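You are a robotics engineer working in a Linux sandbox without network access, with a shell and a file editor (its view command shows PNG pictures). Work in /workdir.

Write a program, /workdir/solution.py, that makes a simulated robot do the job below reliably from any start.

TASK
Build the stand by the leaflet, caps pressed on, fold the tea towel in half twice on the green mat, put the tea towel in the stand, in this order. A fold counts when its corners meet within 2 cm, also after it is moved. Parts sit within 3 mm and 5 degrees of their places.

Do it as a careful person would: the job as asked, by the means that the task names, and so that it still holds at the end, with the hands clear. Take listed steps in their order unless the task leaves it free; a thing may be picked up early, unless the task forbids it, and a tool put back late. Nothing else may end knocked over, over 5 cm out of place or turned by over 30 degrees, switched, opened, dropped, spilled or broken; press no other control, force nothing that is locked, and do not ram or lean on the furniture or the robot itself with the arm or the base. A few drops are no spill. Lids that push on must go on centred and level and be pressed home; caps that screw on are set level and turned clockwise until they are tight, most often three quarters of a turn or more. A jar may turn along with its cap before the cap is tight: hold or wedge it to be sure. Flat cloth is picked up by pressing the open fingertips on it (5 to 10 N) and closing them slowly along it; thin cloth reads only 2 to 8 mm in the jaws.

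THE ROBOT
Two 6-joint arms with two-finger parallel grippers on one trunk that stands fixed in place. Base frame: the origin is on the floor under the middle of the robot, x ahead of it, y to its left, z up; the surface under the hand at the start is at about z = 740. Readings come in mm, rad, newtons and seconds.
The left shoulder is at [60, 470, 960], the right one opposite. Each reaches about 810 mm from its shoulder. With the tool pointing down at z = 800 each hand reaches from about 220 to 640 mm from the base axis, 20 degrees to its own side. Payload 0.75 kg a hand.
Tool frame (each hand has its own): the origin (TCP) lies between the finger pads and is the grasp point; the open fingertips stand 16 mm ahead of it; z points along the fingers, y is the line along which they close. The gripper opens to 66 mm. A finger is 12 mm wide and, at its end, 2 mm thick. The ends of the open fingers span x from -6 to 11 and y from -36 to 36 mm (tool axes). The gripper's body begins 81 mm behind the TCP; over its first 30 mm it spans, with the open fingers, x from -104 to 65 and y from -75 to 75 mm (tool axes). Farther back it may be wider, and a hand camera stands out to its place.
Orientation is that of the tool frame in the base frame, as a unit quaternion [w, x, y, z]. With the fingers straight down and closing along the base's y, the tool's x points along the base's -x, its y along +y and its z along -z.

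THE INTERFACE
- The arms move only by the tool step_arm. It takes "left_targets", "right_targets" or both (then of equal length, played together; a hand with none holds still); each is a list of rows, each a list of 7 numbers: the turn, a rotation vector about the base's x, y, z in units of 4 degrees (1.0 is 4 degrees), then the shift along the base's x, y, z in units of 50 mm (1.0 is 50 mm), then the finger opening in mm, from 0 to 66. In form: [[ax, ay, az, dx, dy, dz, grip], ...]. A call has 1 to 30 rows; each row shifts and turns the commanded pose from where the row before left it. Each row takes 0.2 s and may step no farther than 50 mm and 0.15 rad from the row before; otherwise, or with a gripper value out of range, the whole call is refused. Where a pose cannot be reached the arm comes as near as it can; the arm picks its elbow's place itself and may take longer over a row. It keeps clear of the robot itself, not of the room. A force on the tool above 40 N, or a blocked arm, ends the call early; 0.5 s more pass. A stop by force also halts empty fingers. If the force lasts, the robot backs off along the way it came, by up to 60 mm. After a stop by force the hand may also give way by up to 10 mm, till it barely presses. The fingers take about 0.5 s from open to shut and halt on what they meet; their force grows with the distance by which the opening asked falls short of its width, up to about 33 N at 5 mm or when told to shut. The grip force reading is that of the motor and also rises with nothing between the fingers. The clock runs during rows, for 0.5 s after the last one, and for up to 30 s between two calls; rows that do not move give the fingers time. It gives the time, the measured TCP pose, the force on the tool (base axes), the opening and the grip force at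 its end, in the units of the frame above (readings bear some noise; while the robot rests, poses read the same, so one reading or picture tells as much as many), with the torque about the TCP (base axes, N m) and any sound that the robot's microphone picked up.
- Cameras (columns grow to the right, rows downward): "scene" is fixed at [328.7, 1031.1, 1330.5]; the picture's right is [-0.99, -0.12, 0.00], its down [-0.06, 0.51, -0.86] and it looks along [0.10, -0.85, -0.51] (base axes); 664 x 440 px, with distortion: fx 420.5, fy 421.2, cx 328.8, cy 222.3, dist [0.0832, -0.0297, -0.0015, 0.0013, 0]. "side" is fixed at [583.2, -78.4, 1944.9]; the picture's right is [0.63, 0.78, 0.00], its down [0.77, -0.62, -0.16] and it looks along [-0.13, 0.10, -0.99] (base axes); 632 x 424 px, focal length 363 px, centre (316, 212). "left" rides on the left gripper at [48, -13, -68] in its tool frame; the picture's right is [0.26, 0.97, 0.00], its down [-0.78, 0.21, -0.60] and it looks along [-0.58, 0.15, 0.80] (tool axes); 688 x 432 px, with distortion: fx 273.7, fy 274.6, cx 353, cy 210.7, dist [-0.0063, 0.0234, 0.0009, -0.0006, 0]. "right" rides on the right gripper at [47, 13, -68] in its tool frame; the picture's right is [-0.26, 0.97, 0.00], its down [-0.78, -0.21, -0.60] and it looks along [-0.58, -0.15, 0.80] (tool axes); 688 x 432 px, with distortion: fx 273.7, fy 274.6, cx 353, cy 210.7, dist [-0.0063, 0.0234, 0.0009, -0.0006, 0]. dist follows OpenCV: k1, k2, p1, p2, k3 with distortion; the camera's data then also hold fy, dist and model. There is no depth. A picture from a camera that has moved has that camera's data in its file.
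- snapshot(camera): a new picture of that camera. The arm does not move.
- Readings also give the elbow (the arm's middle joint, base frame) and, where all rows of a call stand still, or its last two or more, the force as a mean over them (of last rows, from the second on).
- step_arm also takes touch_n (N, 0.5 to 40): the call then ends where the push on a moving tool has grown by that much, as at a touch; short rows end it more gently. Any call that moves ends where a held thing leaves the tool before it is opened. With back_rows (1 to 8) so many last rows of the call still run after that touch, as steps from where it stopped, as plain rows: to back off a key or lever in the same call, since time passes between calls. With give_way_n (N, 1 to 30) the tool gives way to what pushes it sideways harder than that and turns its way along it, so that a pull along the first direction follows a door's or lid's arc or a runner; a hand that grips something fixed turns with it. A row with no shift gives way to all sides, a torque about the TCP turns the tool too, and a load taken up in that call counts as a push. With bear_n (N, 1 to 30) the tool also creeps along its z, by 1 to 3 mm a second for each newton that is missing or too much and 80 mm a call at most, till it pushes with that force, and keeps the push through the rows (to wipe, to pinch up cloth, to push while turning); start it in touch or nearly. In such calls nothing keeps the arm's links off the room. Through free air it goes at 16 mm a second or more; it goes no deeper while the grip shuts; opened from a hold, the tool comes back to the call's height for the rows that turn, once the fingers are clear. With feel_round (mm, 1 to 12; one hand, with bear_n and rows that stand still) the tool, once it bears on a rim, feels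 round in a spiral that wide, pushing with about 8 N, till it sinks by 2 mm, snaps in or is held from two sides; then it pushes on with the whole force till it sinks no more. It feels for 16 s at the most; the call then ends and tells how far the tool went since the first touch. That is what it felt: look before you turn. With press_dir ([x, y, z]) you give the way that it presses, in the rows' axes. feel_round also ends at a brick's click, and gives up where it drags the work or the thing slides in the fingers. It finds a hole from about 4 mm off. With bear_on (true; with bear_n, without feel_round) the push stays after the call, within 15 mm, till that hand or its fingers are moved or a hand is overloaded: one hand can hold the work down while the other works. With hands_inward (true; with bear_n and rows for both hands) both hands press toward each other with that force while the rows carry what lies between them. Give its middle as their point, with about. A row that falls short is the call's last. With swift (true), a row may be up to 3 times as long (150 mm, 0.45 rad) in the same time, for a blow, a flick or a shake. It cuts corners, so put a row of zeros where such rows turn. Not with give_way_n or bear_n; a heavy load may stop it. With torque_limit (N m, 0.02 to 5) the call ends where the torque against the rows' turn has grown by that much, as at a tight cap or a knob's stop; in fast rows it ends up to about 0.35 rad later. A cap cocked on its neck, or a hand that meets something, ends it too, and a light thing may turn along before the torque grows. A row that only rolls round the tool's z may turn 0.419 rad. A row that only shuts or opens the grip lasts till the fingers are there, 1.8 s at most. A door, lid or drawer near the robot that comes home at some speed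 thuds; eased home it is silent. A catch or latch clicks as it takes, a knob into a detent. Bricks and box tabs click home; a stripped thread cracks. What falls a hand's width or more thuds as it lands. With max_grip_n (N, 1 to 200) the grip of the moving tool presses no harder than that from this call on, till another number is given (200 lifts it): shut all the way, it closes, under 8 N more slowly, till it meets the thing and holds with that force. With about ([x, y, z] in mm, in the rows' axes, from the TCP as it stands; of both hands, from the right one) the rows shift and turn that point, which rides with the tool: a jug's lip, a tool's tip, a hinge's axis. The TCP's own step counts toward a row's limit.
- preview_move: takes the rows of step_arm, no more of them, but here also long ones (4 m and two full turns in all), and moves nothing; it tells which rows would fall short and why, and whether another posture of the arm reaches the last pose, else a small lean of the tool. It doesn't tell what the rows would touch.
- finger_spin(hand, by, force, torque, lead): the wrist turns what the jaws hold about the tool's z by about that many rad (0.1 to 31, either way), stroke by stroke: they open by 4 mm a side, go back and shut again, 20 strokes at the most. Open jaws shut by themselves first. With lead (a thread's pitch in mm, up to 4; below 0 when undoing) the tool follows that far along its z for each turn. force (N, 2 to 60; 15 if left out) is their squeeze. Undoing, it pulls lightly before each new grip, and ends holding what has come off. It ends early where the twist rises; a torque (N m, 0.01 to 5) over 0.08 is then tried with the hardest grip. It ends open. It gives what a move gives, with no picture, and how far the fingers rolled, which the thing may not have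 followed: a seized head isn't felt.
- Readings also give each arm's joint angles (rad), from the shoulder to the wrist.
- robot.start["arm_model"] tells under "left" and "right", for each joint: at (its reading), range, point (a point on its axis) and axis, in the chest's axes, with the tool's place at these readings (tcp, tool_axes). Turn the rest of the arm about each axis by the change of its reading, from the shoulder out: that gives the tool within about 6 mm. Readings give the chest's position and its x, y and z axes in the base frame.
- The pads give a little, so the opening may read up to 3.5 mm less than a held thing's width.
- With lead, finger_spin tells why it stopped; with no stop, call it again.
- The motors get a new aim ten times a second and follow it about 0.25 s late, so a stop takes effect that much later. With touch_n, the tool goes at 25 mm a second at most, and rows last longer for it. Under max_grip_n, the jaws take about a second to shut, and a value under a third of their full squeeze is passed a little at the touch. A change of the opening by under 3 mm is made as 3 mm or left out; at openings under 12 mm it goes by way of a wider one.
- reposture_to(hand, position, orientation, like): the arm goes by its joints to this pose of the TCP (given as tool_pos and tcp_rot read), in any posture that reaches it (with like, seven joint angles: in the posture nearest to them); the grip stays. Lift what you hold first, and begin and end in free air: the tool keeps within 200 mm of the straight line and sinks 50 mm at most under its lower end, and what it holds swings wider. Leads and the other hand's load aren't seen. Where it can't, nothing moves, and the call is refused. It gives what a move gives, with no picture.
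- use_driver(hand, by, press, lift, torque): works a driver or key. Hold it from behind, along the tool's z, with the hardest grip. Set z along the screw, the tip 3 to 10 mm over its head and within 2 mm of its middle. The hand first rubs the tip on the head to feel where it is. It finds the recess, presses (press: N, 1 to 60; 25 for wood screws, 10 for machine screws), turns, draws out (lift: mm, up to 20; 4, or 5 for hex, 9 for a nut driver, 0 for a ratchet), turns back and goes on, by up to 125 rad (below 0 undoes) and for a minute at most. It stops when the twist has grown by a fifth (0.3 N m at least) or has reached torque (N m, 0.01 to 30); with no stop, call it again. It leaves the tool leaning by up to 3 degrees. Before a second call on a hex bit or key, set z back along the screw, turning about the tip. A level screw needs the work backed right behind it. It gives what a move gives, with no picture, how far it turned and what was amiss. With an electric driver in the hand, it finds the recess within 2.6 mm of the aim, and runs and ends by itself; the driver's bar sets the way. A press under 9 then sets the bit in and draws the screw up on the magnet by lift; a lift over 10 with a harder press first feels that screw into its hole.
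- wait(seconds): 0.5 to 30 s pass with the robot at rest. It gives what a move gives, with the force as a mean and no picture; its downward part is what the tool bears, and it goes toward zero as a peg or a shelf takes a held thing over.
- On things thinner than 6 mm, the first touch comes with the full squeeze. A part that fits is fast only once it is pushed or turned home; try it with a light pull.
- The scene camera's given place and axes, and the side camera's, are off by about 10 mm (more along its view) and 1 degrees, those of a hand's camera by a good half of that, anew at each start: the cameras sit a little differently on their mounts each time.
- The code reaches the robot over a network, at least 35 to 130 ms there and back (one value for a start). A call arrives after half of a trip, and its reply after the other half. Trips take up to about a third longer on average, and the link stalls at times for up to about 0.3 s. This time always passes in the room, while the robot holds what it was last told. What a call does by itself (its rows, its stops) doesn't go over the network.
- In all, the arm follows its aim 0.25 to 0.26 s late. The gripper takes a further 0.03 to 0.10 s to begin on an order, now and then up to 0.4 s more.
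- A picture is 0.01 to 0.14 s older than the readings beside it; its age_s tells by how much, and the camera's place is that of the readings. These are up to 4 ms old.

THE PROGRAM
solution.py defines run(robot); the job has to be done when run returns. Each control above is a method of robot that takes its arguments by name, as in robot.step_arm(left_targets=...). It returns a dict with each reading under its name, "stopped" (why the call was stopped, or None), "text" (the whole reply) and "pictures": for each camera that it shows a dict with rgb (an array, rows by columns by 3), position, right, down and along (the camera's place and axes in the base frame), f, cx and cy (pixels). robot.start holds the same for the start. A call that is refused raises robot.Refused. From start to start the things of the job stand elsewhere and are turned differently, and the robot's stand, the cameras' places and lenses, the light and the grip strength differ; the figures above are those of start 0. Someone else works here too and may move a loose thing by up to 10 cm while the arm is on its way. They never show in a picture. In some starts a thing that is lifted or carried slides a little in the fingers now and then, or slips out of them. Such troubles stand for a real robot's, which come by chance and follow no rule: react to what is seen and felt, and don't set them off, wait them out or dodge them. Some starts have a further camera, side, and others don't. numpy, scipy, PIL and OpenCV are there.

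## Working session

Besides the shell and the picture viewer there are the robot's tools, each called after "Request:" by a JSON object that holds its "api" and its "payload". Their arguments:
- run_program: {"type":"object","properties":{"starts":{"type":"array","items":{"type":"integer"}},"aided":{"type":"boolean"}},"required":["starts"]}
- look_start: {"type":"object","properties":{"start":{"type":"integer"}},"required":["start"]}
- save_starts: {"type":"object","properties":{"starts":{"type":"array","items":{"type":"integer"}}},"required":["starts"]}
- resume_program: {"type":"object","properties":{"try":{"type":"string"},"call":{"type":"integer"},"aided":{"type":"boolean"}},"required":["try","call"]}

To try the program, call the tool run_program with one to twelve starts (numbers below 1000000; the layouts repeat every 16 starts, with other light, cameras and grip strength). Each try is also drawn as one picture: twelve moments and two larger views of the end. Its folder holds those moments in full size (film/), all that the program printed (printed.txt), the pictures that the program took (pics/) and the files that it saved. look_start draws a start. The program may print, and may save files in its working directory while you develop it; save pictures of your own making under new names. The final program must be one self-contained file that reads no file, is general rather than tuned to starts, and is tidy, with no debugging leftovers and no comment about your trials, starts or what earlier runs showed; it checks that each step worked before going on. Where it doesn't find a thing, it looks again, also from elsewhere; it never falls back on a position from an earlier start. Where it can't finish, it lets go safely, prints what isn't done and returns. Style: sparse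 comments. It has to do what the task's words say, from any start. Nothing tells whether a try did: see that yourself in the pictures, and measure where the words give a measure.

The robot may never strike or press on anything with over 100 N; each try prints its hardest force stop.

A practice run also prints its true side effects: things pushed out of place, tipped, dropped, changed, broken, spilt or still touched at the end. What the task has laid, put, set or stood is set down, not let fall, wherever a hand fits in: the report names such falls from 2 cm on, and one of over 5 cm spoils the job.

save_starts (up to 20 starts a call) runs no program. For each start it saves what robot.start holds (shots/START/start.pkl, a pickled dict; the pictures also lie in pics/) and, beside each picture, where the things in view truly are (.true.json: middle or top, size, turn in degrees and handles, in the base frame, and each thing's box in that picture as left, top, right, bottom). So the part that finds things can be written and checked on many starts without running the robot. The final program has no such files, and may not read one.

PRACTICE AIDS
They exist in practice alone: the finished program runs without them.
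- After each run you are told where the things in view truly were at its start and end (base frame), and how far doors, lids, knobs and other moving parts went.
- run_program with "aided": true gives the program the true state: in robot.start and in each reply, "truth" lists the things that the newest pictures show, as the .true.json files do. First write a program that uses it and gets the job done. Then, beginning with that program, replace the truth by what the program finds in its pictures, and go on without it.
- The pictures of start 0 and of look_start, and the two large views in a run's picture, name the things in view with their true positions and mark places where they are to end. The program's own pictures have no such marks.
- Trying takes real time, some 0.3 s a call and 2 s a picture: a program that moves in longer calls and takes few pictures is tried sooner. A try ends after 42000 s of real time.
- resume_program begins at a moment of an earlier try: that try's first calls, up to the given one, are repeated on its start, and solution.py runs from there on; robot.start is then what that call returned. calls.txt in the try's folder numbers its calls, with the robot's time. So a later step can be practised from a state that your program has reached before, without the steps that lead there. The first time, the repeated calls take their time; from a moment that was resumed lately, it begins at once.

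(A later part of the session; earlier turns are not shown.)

```bash
cd /workdir && ls && wc -l src/*.py
```

```text
dev
pics
runs
shots
solution.py
src
start0
view
  115 src/a_geom.py
  314 src/b_arm.py
  215 src/c_shot.py
  129 src/d_fit.py
  297 src/e_find.py
  132 src/f_hand.py
  414 src/g_build.py
  247 src/h_towel.py
   42 src/i_run.py
 1905 total
Run 075: closed-long-side scoop (w64, layer .7, 14 N) takes 4 layers 3/3, but in the hang the lower half's open end curls under (50). Ideas: closed END grip + comb over the price board toward robot; or corners in hand.
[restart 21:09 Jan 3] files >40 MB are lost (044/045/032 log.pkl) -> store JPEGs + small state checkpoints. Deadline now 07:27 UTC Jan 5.
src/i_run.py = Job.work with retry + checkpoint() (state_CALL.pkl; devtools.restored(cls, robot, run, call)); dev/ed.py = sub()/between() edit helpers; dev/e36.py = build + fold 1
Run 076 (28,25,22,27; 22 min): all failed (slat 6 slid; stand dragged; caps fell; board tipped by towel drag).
```

```bash
cd /workdir && cat src/a_geom.py src/b_arm.py src/c_shot.py
```

```text
"""Builds the tea towel stand, folds the towel twice and lays it in the stand.

Lengths are in mm. Poses are 4 x 4 matrices in the base frame.
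"""
import copy
import functools
import itertools
import re

import cv2
import numpy as np
from scipy.optimize import least_squares
from scipy.spatial.transform import Rotation

import pickle, time, traceback  #dev
LOG = open('log.txt', 'w') if __name__ != 'sol' else None  #dev
KEPT = []  #dev
def say(*a):  #dev
    with np.printoptions(precision=2, suppress=True, linewidth=250):  #dev
        print(*[round(x, 2) if isinstance(x, float) else x for x in a], file=LOG, flush=True)  #dev
def packed(rgb):  #dev
    return cv2.imencode('.jpg', np.ascontiguousarray(rgb[..., ::-1]), [cv2.IMWRITE_JPEG_QUALITY, 95, cv2.IMWRITE_JPEG_SAMPLING_FACTOR, 0x111111])[1]  #dev
def keep(*a):  #dev
    if LOG:  #dev
        with open('log.pkl', 'ab') as f:  #dev
            pickle.dump(a, f)  #dev

TABLE = 740.0
UP = np.array([0.0, 0.0, 1.0])
rad, deg, norm = np.radians, np.degrees, np.linalg.norm


class Trouble(Exception):
    """A step that did not work."""


# ---------------------------------------------------------------- geometry

def rx(a):
    c, s = np.cos(a), np.sin(a)
    return np.array([[1, 0, 0], [0, c, -s], [0, s, c]])


def ry(a):
    c, s = np.cos(a), np.sin(a)
    return np.array([[c, 0, s], [0, 1, 0], [-s, 0, c]])


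def rz(a):
    c, s = np.cos(a), np.sin(a)
    return np.array([[c, -s, 0], [s, c, 0], [0, 0, 1]])


def spin(vector):
    return cv2.Rodrigues(np.asarray(vector, float))[0]


def turn_of(matrix):
    return Rotation.from_matrix(matrix[:3, :3]).as_rotvec()


def frame(position=(0, 0, 0), axes=np.eye(3)):
    pose = np.eye(4)
    pose[:3, :3], pose[:3, 3] = axes, position
    return pose


def inverse(pose):
    return frame(-pose[:3, :3].T @ pose[:3, 3], pose[:3, :3].T)


def apply(pose, points):
    return np.asarray(points, float) @ pose[:3, :3].T + pose[:3, 3]


def shifted(pose, by):
    return frame(pose[:3, 3] + by, pose[:3, :3])


def raised(pose, by):
    return shifted(pose, by * UP)


def blend(a, b, share):
    axes = spin(share * turn_of(b @ inverse(a))) @ a[:3, :3]
    return frame(a[:3, 3] + share * (b[:3, 3] - a[:3, 3]), axes)


def unit(vector):
    return vector / max(norm(vector), 1e-9)


def wrap(angle, period=2 * np.pi):
    return (angle + period / 2) % period - period / 2


def bearing(vector):
    return np.arctan2(vector[1], vector[0])


def toward(angle):
    return np.array([np.cos(angle), np.sin(angle), 0.0])


def at_height(point, z):
    return np.array([point[0], point[1], z])


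def tool_pose(position, heading, pitch=0.0, roll=0.0):
    """Fingers down; the hand camera looks along heading, and pitch leans the fingers that way."""
    return frame(position, rz(heading) @ rx(roll) @ ry(np.pi - pitch))


def heading_of(pose):
    return bearing(pose[:3, 1]) - np.pi / 2


# ---------------------------------------------------------------- arms

UPPER_ARM, FOREARM, HAND = np.array([59.6, 0.0, 300.0]), 300.0, 199.8
TIP = 16.0
OPEN = 66.0
SIDEWAYS = [0, 3, 5]
JOINT_LOW = np.array([-2.0, -1.6, 0.45, -2.6, 0.15, -2.9])
JOINT_HIGH = np.array([2.0, 1.17, 2.95, 2.6, 2.1, 2.9])
FRICTION, LOAD_FRICTION = rad([0.33, 0.1, 0.38, 0.15, 0.1, 0.2]), rad([0, 0.08, 0, 0, 0, 0])
SAG = rad([0.0, 0.13, 0.085, 0.0, 0.0, 0.0])
GIVE = rad([0.25, 0.25, 0.25, 0.8, 0.6, 0.8])


class Arm:
    """Kinematics, calibration and friction state of one arm."""

    def __init__(self, name, start):
        self.name = name
        self.side = 1 if name == 'left' else -1
        self.shoulder = np.array(start['arm_model'][name]['point'][1]) + start['chest position']
        self.errors = np.zeros(16)
        self.tint = np.ones(3, np.float32)
        self.grip, self.taken = OPEN, None
        self.update(start)
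        self.aim = self.read.copy()
        self.slack = np.zeros(6)
        self.goal = self.pose
        self.mount = inverse(self.fk(self.read)) @ camera_pose(start['pictures'][name])

    def update(self, reply):
        w, x, y, z = reply[self.name + '_tcp_rot']
        axes = Rotation.from_quat([x, y, z, w]).as_matrix()
        self.read = self.ik(frame(reply[self.name + '_tool_pos'], axes))
        self.opening = reply[self.name + '_grip_width']
        self.force = np.array(reply[self.name + '_contact_force'])

    def fk(self, q):
        upper = rz(q[0]) @ ry(q[1])
        fore = upper @ ry(q[2])
        axes = fore @ rz(q[3]) @ ry(q[4]) @ rz(q[5])
        return frame(self.shoulder + upper @ UPPER_ARM + FOREARM * fore[:, 2] + HAND * axes[:, 2], axes)

    def ik(self, pose):
        wrist = pose[:3, 3] - HAND * pose[:3, 2] - self.shoulder
        upper, crook = norm(UPPER_ARM), np.arctan2(UPPER_ARM[0], UPPER_ARM[2])
        bend = np.arccos(np.clip((wrist @ wrist - upper ** 2 - FOREARM ** 2) / (2 * upper * FOREARM), -1, 1))
        waist = bearing(wrist)
        lift = (np.arctan2(norm(wrist[:2]), wrist[2]) - crook
                - np.arctan2(FOREARM * np.sin(bend), upper + FOREARM * np.cos(bend)))
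        rest = (rz(waist) @ ry(lift + bend + crook)).T @ pose[:3, :3]
        return np.array([waist, lift, bend + crook, bearing(rest[:, 2]),
                         np.arccos(np.clip(rest[2, 2], -1, 1)), np.arctan2(rest[2, 1], -rest[2, 0])])

    def margin(self, pose):
        """How far the nearest joint is from its limit at this pose; below zero it is out of reach."""
        q = self.ik(pose)
        return min((q - JOINT_LOW).min(), (JOINT_HIGH - q).min())

    @staticmethod
    def load(q):
        """Rough gravity torque on each joint, N m."""
        fore = ry(q[1] + q[2])
        hand = fore @ rz(q[3]) @ ry(q[4])
        lever = np.cross(hand[:, 2], -0.7 * UP)
        elbow = lever[1] + 4.1 * fore[0, 2]
        shoulder = elbow + 0.024 * (ry(q[1]) @ UPPER_ARM)[0]
        return np.array([0.0, shoulder, elbow, lever @ fore[:, 2], lever @ hand[:, 1], 0.0])

    def offsets(self, q, errors=None):
        errors = self.errors if errors is None else errors
        flex = np.r_[0, errors[12:16], 0] * (self.load(q) - [0, 8, 4, 0, 0, 0])
        return rad(errors[:6] + flex)

    def true_camera(self, q, errors=None):
        errors = self.errors if errors is None else errors
        mount = frame(self.mount[:3, 3] + errors[6:9], spin(rad(errors[9:12])) @ self.mount[:3, :3])
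        return self.fk(q + self.offsets(q, errors)) @ mount

    @property
    def pose(self):
        return self.fk(self.read + self.offsets(self.read))

    def reading_for(self, pose):
        q = self.ik(pose)
        return q - self.offsets(q)

    def lag(self, q, slack):
        """How far the joints rest from their aim after moving in the directions slack (-1 to 1)."""
        load = self.load(q)
        return SAG * load - slack * (FRICTION + LOAD_FRICTION * np.abs(load))

    def torques(self, q, force):
        """The joint torques, in N m, with which the fingertips exert a force."""
        tip = apply(self.fk(q), TIP * UP)
        return np.array([(apply(self.fk(q + 1e-3 * joint), TIP * UP) - tip) @ force for joint in np.eye(6)])

    def pushing(self, q, force):
        """The aim with which the arm stands at q and pushes straight down with that force."""
        torque = self.torques(q, -force * UP)
        return q + GIVE * torque - self.lag(q, np.clip(torque, -1, 1))

    def natural_heading(self, point):
        return bearing(point - self.shoulder)


def camera_pose(picture):
    axes = np.array([picture['right'], picture['down'], picture['along']], float).T
    return frame(picture['position'], Rotation.from_matrix(axes).as_matrix())


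class Rig:
    """Moves the arms to true poses and takes pictures."""

    def __init__(self, robot):
        self.robot = robot
        self.left, self.right = Arm('left', robot.start), Arm('right', robot.start)
        self.arms = (self.left, self.right)
        self.clock = 0.0  #dev
        self.calls = 0  #dev
        self.truth = robot.start.get('truth')  #dev

    def note(self, reply):
        for arm in self.arms:
            arm.update(reply)
        self.clock = reply['clock']  #dev
        self.calls += 1  #dev
        self.reply = reply  #dev
        for line in reply['text'].split('\n'):  #dev
            if 'sound' in line.lower() or 'heard' in line.lower(): say('   SOUND', self.calls, line)  #dev
        return reply

    def aim_at(self, arm, q):
        """Gives the arm an absolute aim; after a stop its aim is not known."""
        aim = arm.fk(q)
        x, y, z, w = Rotation.from_matrix(aim[:3, :3]).as_quat()
        self.note(self.robot.reposture_to(hand=arm.name, position=aim[:3, 3].tolist(), orientation=[w, x, y, z]))
        arm.aim = q

    def resync(self, arm, pose):
        q = arm.reading_for(pose)
        arm.goal, arm.slack = pose, np.clip((q - arm.read) / rad(0.3), -1, 1)
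        self.aim_at(arm, q - arm.lag(q, arm.slack))

    def send(self, aims, grips=None, **options):
        """Plays joint aims, {arm: [q, ...]}, ramping to any new grips; returns why it was stopped, if it was."""
        count, first = len(next(iter(aims.values()))), 0
        widths = {arm: np.linspace(arm.grip, (grips or {}).get(arm, arm.grip), count + 1)[1:] for arm in aims}
        while first < count:
            rows, part = {}, slice(first, first + 30)
            for arm, path in aims.items():
                poses = [arm.fk(q) for q in [arm.aim] + path[part]]
                rows[arm.name + '_targets'] = [
                    [*(deg(turn_of(b @ inverse(a))) / 4).tolist(), *((b - a)[:3, 3] / 50).tolist(), float(width)]
                    for a, b, width in zip(poses, poses[1:], widths[arm][part])]
                arm.aim, arm.grip = path[part][-1], widths[arm][part][-1]
            reply = self.note(self.robot.step_arm(**rows, **options))
            keep('step', self.calls, [(a.name, a.aim.copy(), a.read.copy(), a.force, np.array(reply[a.name + '_moment']), reply.get(a.name + '_mean force'), a.slack.copy()) for a in aims])  #dev
            stopped = reply['stopped'] or ('out of reach' if 'out of reach' in reply['text'] else None)
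            if stopped: say('   STOP', stopped, [l for l in reply['text'].split('\n') if 'reach' in l])  #dev
            slip = re.search(r'row (\d+).*left the tool', stopped or '')
            if slip and grips:
                # Cloth that shifts between moving jaws counts as lost.
                first += int(slip[1])
                for arm in aims:
                    arm.grip = widths[arm][first - 1]
                    self.aim_at(arm, aims[arm][first - 1])
            elif stopped:
                for arm in aims:
                    self.resync(arm, arm.pose)
                return stopped
            else:
                first += 30
        return None

    @staticmethod
    def eased(paths, speed):
        """The places on the paths, counted in poses, of rows that ease in and out."""
        spans = np.max([[max(norm((b - a)[:3, 3]), 270 * norm(turn_of(b @ inverse(a))), 1e-3)
                         for a, b in zip(path, path[1:])] for path in paths], axis=0)
        marks, steps = np.r_[0, np.cumsum(spans)], []
        while sum(steps) < marks[-1]:
            steps.insert(0, min(0.2 * speed, 6.0 * 2 ** min(len(steps), 4)))
        if len(steps) > 3:
            steps = [steps[0] / 2] + steps
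        return np.interp(np.cumsum(steps) / sum(steps) * marks[-1], marks, np.arange(len(marks)))

    def follow(self, paths, speed=180.0, pressing=False, push=None, **options):
        """Moves along {arm: [pose, ...]} together, at no speed a row to each pose.

        push is {arm: the force to exert, one for all poses or one for each}.
        """
        paths = {arm: [arm.goal] + path for arm, path in paths.items()}
        count = len(next(iter(paths.values())))
        places = self.eased(paths.values(), speed) if speed else range(1, count)
        aims, slacks = {}, {}
        for arm, path in paths.items():
            aims[arm] = []
            last, slack = arm.reading_for(path[0]), arm.slack
            for place in places:
                k = min(int(place), count - 2)
                pose = blend(path[k], path[k + 1], place - k)
                q = arm.reading_for(pose)
                if arm.margin(pose) < min(-0.06, arm.margin(path[0]) - 0.01) or abs(q[5] - last[5]) > 1:
                    raise Trouble(f'the {arm.name} arm cannot reach {pose[:3, 3].round()}')
                torque = arm.torques(q, np.resize(push[arm], (count - 1, 3))[min(int(np.ceil(place)), count - 1) - 1]) if push else np.zeros(6)
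                slack = np.clip(slack + (q - last) / rad(0.1), -1, 1)
                slack[1:3] = np.where(np.abs(torque) > 0.3, np.sign(torque), slack)[1:3]
                if pressing:
                    slack[1] = max(slack[1], 0.3)
                last = q
                aims[arm].append(q + GIVE * torque - arm.lag(q, slack))
            slacks[arm] = slack
        aims = self.within_limits(aims)
        for arm, path in paths.items():
            arm.goal, arm.slack = path[-1], slacks[arm]
        return self.send(aims, **options)

    @staticmethod
    def within_limits(aims):
        """Splits the rows that would step too far."""
        out = {arm: [] for arm in aims}
        for row in zip(*aims.values()):
            lasts = [out[arm][-1] if out[arm] else arm.aim for arm in aims]
            pairs = [(arm.fk(a), arm.fk(b)) for arm, a, b in zip(aims, lasts, row)]
            parts = int(max(max(norm((b - a)[:3, 3]) / 47, norm(turn_of(b @ inverse(a))) / 0.143) for a, b in pairs)) + 1
            for arm, a, b in zip(aims, lasts, row):
                out[arm] += [a + (b - a) * (k + 1) / parts for k in range(parts)]
        return out

    def move(self, arm, *poses, speed=180.0):
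        """A free move; a wide turn of the wrist goes the way that its joint allows."""
        path = [arm.goal]
        for pose in poses:
            start, roll = path[-1], (arm.ik(path[-1])[5], arm.ik(pose)[5])
            if abs(roll[1] - roll[0]) > 1.5:
                for share in (0.25, 0.5, 0.75):
                    fingers = unit(start[:3, 2] + share * (pose[:3, 2] - start[:3, 2]))
                    axes = spin(np.cross(start[:3, 2], fingers)) @ start[:3, :3]
                    q = arm.ik(frame(blend(start, pose, share)[:3, 3], axes))
                    path.append(arm.fk(np.r_[q[:5], roll[0] + share * (roll[1] - roll[0])]))
            path.append(pose)
        self.move_together({arm: path[1:]}, speed)

    def move_together(self, paths, speed=180.0, **options):
        stopped = self.follow(paths, speed, **options)
        if stopped:
            raise Trouble(f'a move was stopped: {stopped}')

    def settle(self, *arms, within=1.0, tries=5):
        """Works off what friction left of the way to the goal."""
        for _ in range(tries):
            aims = {}
            for arm in arms:
                miss = arm.goal @ inverse(arm.pose)
                if max(norm((arm.goal - arm.pose)[:3, 3]), 130 * norm(turn_of(miss))) < within:
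                    continue
                q = arm.reading_for(arm.goal)
                due = np.abs(q - arm.read) > within * rad([0.055, 0.055, 0.08, 0.15, 0.15, 0.2])
                way = np.sign(q - arm.read)
                onward = due & (way * arm.slack > 0.99)
                arm.slack = np.where(due, way, arm.slack)
                aim = np.where(onward, arm.aim + q - arm.read, np.where(due, q - arm.lag(q, 0.85 * arm.slack), arm.aim))
                aims[arm] = [(arm.aim + aim) / 2, aim]
            if not aims or self.send(aims):
                break
            say('      settle', *[np.r_[(a.goal - a.pose)[:3, 3], deg(turn_of(a.goal @ inverse(a.pose)))] for a in aims])  #dev

    def home_in(self, arm, pose, within=0.35, tries=14):
        """Comes down onto pose again and again, each time with only the joints that are still off."""
        want = arm.reading_for(pose)
        out, radius = toward(want[0]), norm((pose[:3, 3] - arm.shoulder)[:2])
        away = rad([0.6, -1.2, -1.3, 0.8, 2.5, 1.0])
        lag, back = arm.lag(want, -np.sign(away)), arm.lag(want, np.sign(away))
        moving, count, still = np.ones(6, bool), np.zeros(6), arm.aim
        for attempt in range(tries):
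            rows = [want + away - back] * 2 + [want + share * away - lag for share in (0.5, 0.15, 0)]
            if self.send({arm: [np.where(moving, row, still) for row in rows]}):
                raise Trouble('the hand was stopped above the stand')
            count += moving
            lag += moving * (arm.read - arm.aim - lag) / np.minimum(count, 3)
            still = arm.aim.copy()
            still[SIDEWAYS] = (arm.read - (lag + back) / 2)[SIDEWAYS]
            miss, turn = apply(pose, TIP * UP) - apply(arm.pose, TIP * UP), turn_of(pose @ inverse(arm.pose))[2]
            allowed = within * (1 + 0.08 * attempt)
            swing = miss @ np.cross(UP, out)
            moving[0] = abs(swing) > allowed
            moving[[1, 2, 4]] = abs(miss @ out) > 1.3 * allowed or abs(miss[2]) > 2
            want[0] = arm.read[0] + moving[0] * swing / radius
            twist = turn - (want[0] - arm.read[0])
            moving[3], moving[5] = False, 130 * abs(twist) > allowed
            want[5] = arm.read[5] - twist
            say('      home', np.array([miss @ out, swing, miss[2], deg(turn)]), moving.astype(int))  #dev
            if not moving.any():
                break
        arm.goal, arm.slack = arm.pose, -np.sign(away)
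        arm.slack[SIDEWAYS] = 0
        return still - arm.read

    def jaws(self, arm, opening, rows=1, **options):
        arm.grip = opening
        self.send({arm: [arm.aim] * rows}, **options)
        return arm.opening

    def shoot(self, arm, tag=''):
        reply = self.robot.snapshot(camera=arm.name)
        picture = reply['pictures'][arm.name]
        self.truth = reply.get('truth')  #dev
        shot = Shot(picture, arm)
        say('   shot', self.calls + 1, arm.name, tag, 't', self.clock, arm.pose[:3, 3])  #dev
        self.calls += 1  #dev
        keep('shot', self.calls, tag, arm.name, {**picture, 'rgb': packed(picture['rgb']), 'tint': arm.tint}, arm.errors.copy(), arm.mount, arm.opening, self.truth)  #dev
        return shot


# ---------------------------------------------------------------- pictures

UNSEEN, DARK, RED, TEAL, GREEN, WOOD, PALE = range(7)
CREAM = np.array([1.04, 1.0, 0.89])
FINGER = (np.array([[8.5, 0, 16.5], [8.5, 2.5, 16.5], [-6.5, 0, 16], [-34, 8, -46], [-30, 10, -80],
                    [20, 24, -36], [16, 11, -21], [10, 60, -70]]),
          np.array([[17, 18, -29], [17, 45, -33], [14, 75, -44], [20, 10, -62], [10, 60, -70]]))


class Shot:
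    """A picture of a hand camera, with the camera's calibrated pose."""

    def __init__(self, picture, arm):
        self.arm, self.opening = arm, arm.opening
        self.rgb = np.ascontiguousarray(picture['rgb'])
        self.lens = np.array([[picture['f'], 0, picture['cx']], [0, picture.get('fy', picture['f']), picture['cy']], [0, 0, 1]])
        self.dist = np.array(picture.get('dist', np.zeros(5)), float)
        self.read = arm.ik(camera_pose(picture) @ inverse(arm.mount))
        self.locate()
        self.smooth = cv2.GaussianBlur(self.rgb.astype(np.float32), (0, 0), 0.6)
        self.clear = self.beside_fingers()

    def locate(self):
        self.camera = self.arm.true_camera(self.read)
        self.tool = self.arm.fk(self.read + self.arm.offsets(self.read))

    def beside_fingers(self):
        mask = np.ones(self.rgb.shape[:2], np.uint8)
        for hull, side in itertools.product(FINGER, (-1, 1)):
            local = apply(inverse(self.camera) @ self.tool, (hull + [0, self.opening / 2, 0]) * [1, side, 1])
            pixels = local[:, :2] / np.maximum(local[:, 2:], 2) * np.diag(self.lens)[:2] + self.lens[:2, 2]
            cv2.fillConvexPoly(mask, cv2.convexHull(pixels.round().astype(np.int32)), 0)
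        return cv2.erode(mask, np.ones((5, 5)), borderValue=0)

    def cover(self, solids, pose):
        """The pixels that convex solids, each given by points on it, cover at pose."""
        mask = np.zeros_like(self.clear)
        for points in solids:
            points = apply(pose, points)
            ahead = points[(points - self.camera[:3, 3]) @ self.camera[:3, 2] > 10]
            if len(ahead):
                cv2.fillConvexPoly(mask, cv2.convexHull((8 * self.project(ahead)).round().astype(np.int32)), 1, shift=3)
        return mask

    def without(self, solids, pose):
        """The same picture with the pixels of those solids left out."""
        other = copy.copy(self)
        other.clear = self.clear & (1 - cv2.dilate(self.cover(solids, pose), np.ones((15, 15))))
        other.__dict__.pop('colours', None)
        return other

    def colours(self):
        """The colour class of each pixel."""
        red, green, blue = np.moveaxis(self.smooth * self.arm.tint + 1, -1, 0)
        bright = green > 0.5 * np.percentile(green[self.clear > 0], 95)
        warm = np.log(red / blue)
        classes = np.select(
            [(red > 1.7 * green) & (red > 45), (red < 0.68 * green) & (blue > 0.87 * green) & (green > 30),
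             (red < 0.72 * green) & (green > 30), (warm > 0.24) & (red > green) & (red > 60), bright & (red > 0.92 * green)],
            [RED, TEAL, GREEN, WOOD, PALE], DARK)
        return classes.astype(np.uint8) * self.clear

    def colour_at(self, points):
        return lookup(self.colours, self.project(points), cv2.INTER_NEAREST)

    def project(self, points):
        """Pixels of points in the base frame; far outside the picture for points beside or behind it."""
        local = (np.asarray(points, float) - self.camera[:3, 3]) @ self.camera[:3, :3]
        depth = np.maximum(local[..., 2], 1e-3)
        x, y = np.clip(local[..., 0] / depth, -3, 3), np.clip(local[..., 1] / depth, -3, 3)
        k1, k2, p1, p2, k3 = self.dist
        r2 = np.minimum(x * x + y * y, 3.0)
        radial = 1 + r2 * (k1 + r2 * (k2 + r2 * k3))
        u = x * radial + 2 * p1 * x * y + p2 * (r2 + 2 * x * x)
        v = y * radial + p1 * (r2 + 2 * y * y) + 2 * p2 * x * y
        pixels = np.stack([u * self.lens[0, 0] + self.lens[0, 2], v * self.lens[1, 1] + self.lens[1, 2]], -1)
        return np.where(local[..., 2:] > 1, pixels, -1e4)

    def rays(self, pixels):
        flat = cv2.undistortPoints(np.asarray(pixels, float).reshape(-1, 1, 2), self.lens, self.dist)[:, 0]
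        return np.c_[flat, np.ones(len(flat))] @ self.camera[:3, :3].T

    def on_plane(self, pixels, z):
        rays = self.rays(pixels)
        return self.camera[:3, 3] + rays * ((z - self.camera[2, 3]) / np.minimum(rays[:, 2:], -1e-3))


def lookup(image, pixels, smooth=cv2.INTER_LINEAR):
    """Values of an image at pixels of any shape; zero outside it."""
    grid = np.asarray(pixels, np.float32)
    flat = grid if grid.ndim == 3 else grid.reshape(-1, 1, 2)
    return cv2.remap(image, flat, None, smooth).reshape(grid.shape[:-1] + image.shape[2:])


class Chart:
    """A level grid of points, for seeing pictures as from straight above."""

    def __init__(self, low, high, cell):
        self.low, self.cell = np.array(low[:2], float), cell
        self.x, self.y = np.meshgrid(np.arange(low[0], high[0], cell), np.arange(low[1], high[1], cell))

    def pixels(self, shot, z):
        return shot.project(np.stack([self.x, self.y, np.full_like(self.x, z)], -1))

    def colours(self, shots, z):
        """Colour classes at height z, each from the picture that sees the spot best."""
        classes, best = np.zeros(self.x.shape, np.uint8), np.full(self.x.shape, np.inf)
        for shot in shots:
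            x, y, height = shot.camera[:3, 3] - z * UP
            seen = lookup(shot.colours, self.pixels(shot, z), cv2.INTER_NEAREST)
            cost = np.where(seen > 0, ((self.x - x) ** 2 + (self.y - y) ** 2 + height ** 2) / height, np.inf)
            classes, best = np.where(cost < best, seen, classes), np.minimum(cost, best)
        return classes

    def place(self, cells):
        return self.low + self.cell * np.asarray(cells, float)

    def cells(self, points):
        return (np.asarray(points, float)[..., :2] - self.low) / self.cell


# ---------------------------------------------------------------- self-calibration

CLOTH = TABLE + 1.0
ERROR_SPREAD = np.array([2, 1, 1, 4, 3, 3, 5, 5, 5, 0.5, 0.5, 0.5, 0.03, 0.05, 0.3, 0.3])


def calibration_poses(arm, centre):
    """Views of centre that differ in every joint."""
    poses = []
    for heading, pitch, roll, distance, slant in (
            (0, 0, 0, 250, 18), (-55, 10, 20, 230, 25), (-100, -5, 0, 250, 10), (-20, 30, -25, 190, 10),
            (0, -18, 10, 170, 35), (55, 10, -15, 220, 20), (100, 0, 22, 240, 20), (20, 30, 25, 290, 10),
            (0, 15, 0, 330, 40)):
        axes = tool_pose(centre, arm.natural_heading(centre) + arm.side * rad(heading), rad(pitch), arm.side * rad(roll))
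        sight = axes[:3, :3] @ ry(-rad(slant)) @ UP
        pose = shifted(axes, -distance * sight - axes[:3, :3] @ arm.mount[:3, 3])
        pose[2, 3] = max(pose[2, 3], TABLE + 115)
        for _ in range(40):
            if arm.margin(pose) > 0.15:
                poses.append(pose)
                break
            pose = shifted(pose, -10 * toward(arm.natural_heading(pose[:3, 3])))
    return poses


def shared_points(shots, centre):
    """Rays of the spots on the cloth's level that two pictures share: (picture, picture, ray, ray)."""
    chart = Chart(centre[:2] - [230, 290], centre[:2] + [230, 290], 0.8)
    sift, found = cv2.SIFT_create(900, contrastThreshold=0.02), []
    for shot in shots:
        pixels = chart.pixels(shot, CLOTH)
        grey = cv2.cvtColor(shot.rgb, cv2.COLOR_RGB2GRAY)
        bright = cv2.erode((cv2.blur(grey, (5, 5)) > 0.3 * np.percentile(grey, 90)).astype(np.uint8), np.ones((9, 9)))
        mask = cv2.erode(lookup(bright, pixels, cv2.INTER_NEAREST), np.ones((9, 9)))
        keys, marks = sift.detectAndCompute(lookup(grey, pixels, cv2.INTER_CUBIC), mask)
        spots = chart.place(np.reshape([key.pt for key in keys], (-1, 2)))
        local = apply(inverse(shot.camera), np.c_[spots, np.full(len(spots), CLOTH)])
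        found.append((spots, marks, local / local[:, 2:]))
    pairs, chance = [], np.random.default_rng(0)
    for i, j in itertools.combinations(range(len(shots)), 2):
        if min(len(found[i][0]), len(found[j][0])) < 15:
            continue
        near = cv2.BFMatcher().knnMatch(found[i][1], found[j][1], k=2)
        near = np.array([(m.queryIdx, m.trainIdx) for m, n in near if m.distance < 0.75 * n.distance])
        if len(near) < 15:
            continue
        _, good = cv2.findHomography(found[i][0][near[:, 0]], found[j][0][near[:, 1]], cv2.RANSAC, 1.5)
        if good is not None and good.sum() >= 15:
            pairs += [(i, j, found[i][2][a], found[j][2][b]) for a, b in chance.permutation(near[good[:, 0] > 0])[:40]]
    return pairs


def balance(arm, shots, centre):
    """Takes the towel's cream as the measure of the camera's colour cast."""
    chart = Chart(centre[:2] - 100, centre[:2] + 100, 4.0)
    spots = np.concatenate([lookup(shot.smooth * shot.clear[..., None], chart.pixels(shot, CLOTH)).reshape(-1, 3)
                            for shot in shots if shot.arm is arm])
    spots = spots[(spots[:, 1] > 100) & (spots.max(1) < 245) & (spots[:, 0] > 0.85 * spots[:, 1])]
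    if len(spots) > 500:
        arm.tint = (CREAM / np.median(spots / spots[:, 1:2], axis=0)).astype(np.float32)


def calibrate(arms, shots, centre):
    """Fits joint offsets and camera mounts so that all pictures agree; returns the misfit in pixels."""
    pairs = shared_points(shots, centre)
    if len(pairs) < 400:
        return np.inf
    first, second, out, back = (np.array(column) for column in zip(*pairs))

    def misfit(x):
        errors = dict(zip(arms, x.reshape(len(arms), -1)))
        cameras = np.array([shot.arm.true_camera(shot.read, errors[shot.arm]) for shot in shots])
        rays = np.einsum('nij,nj->ni', cameras[first, :3, :3], out)
        spots = cameras[first, :3, 3] + rays * (CLOTH - cameras[first, 2, 3:]) / rays[:, 2:]
        seen = np.einsum('nji,nj->ni', cameras[second, :3, :3], spots - cameras[second, :3, 3])
        return (shots[0].lens[0, 0] * (seen[:, :2] / seen[:, 2:] - back[:, :2])).ravel()

    x, spread = np.zeros(16 * len(arms)), np.tile(ERROR_SPREAD, len(arms))
    for scale in (20.0, 3.0, 1.0, 0.7):
        weight = 0.15 / np.hypot(1, misfit(x) / scale)
        x = least_squares(lambda x: np.r_[weight * misfit(x), x / spread], x, max_nfev=8).x
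    for arm, errors in zip(arms, x.reshape(len(arms), -1)):
        arm.errors = errors
        arm.goal = arm.pose
        say('cal', arm.name, errors)  #dev
    for shot in shots:
        shot.locate()
    for arm in arms:
        balance(arm, shots, centre)
    say('cal pairs', len(pairs), 'misfit', float(np.median(np.abs(misfit(x)))), np.bincount(np.r_[first, second]))  #dev
    return np.median(np.abs(misfit(x)))
```

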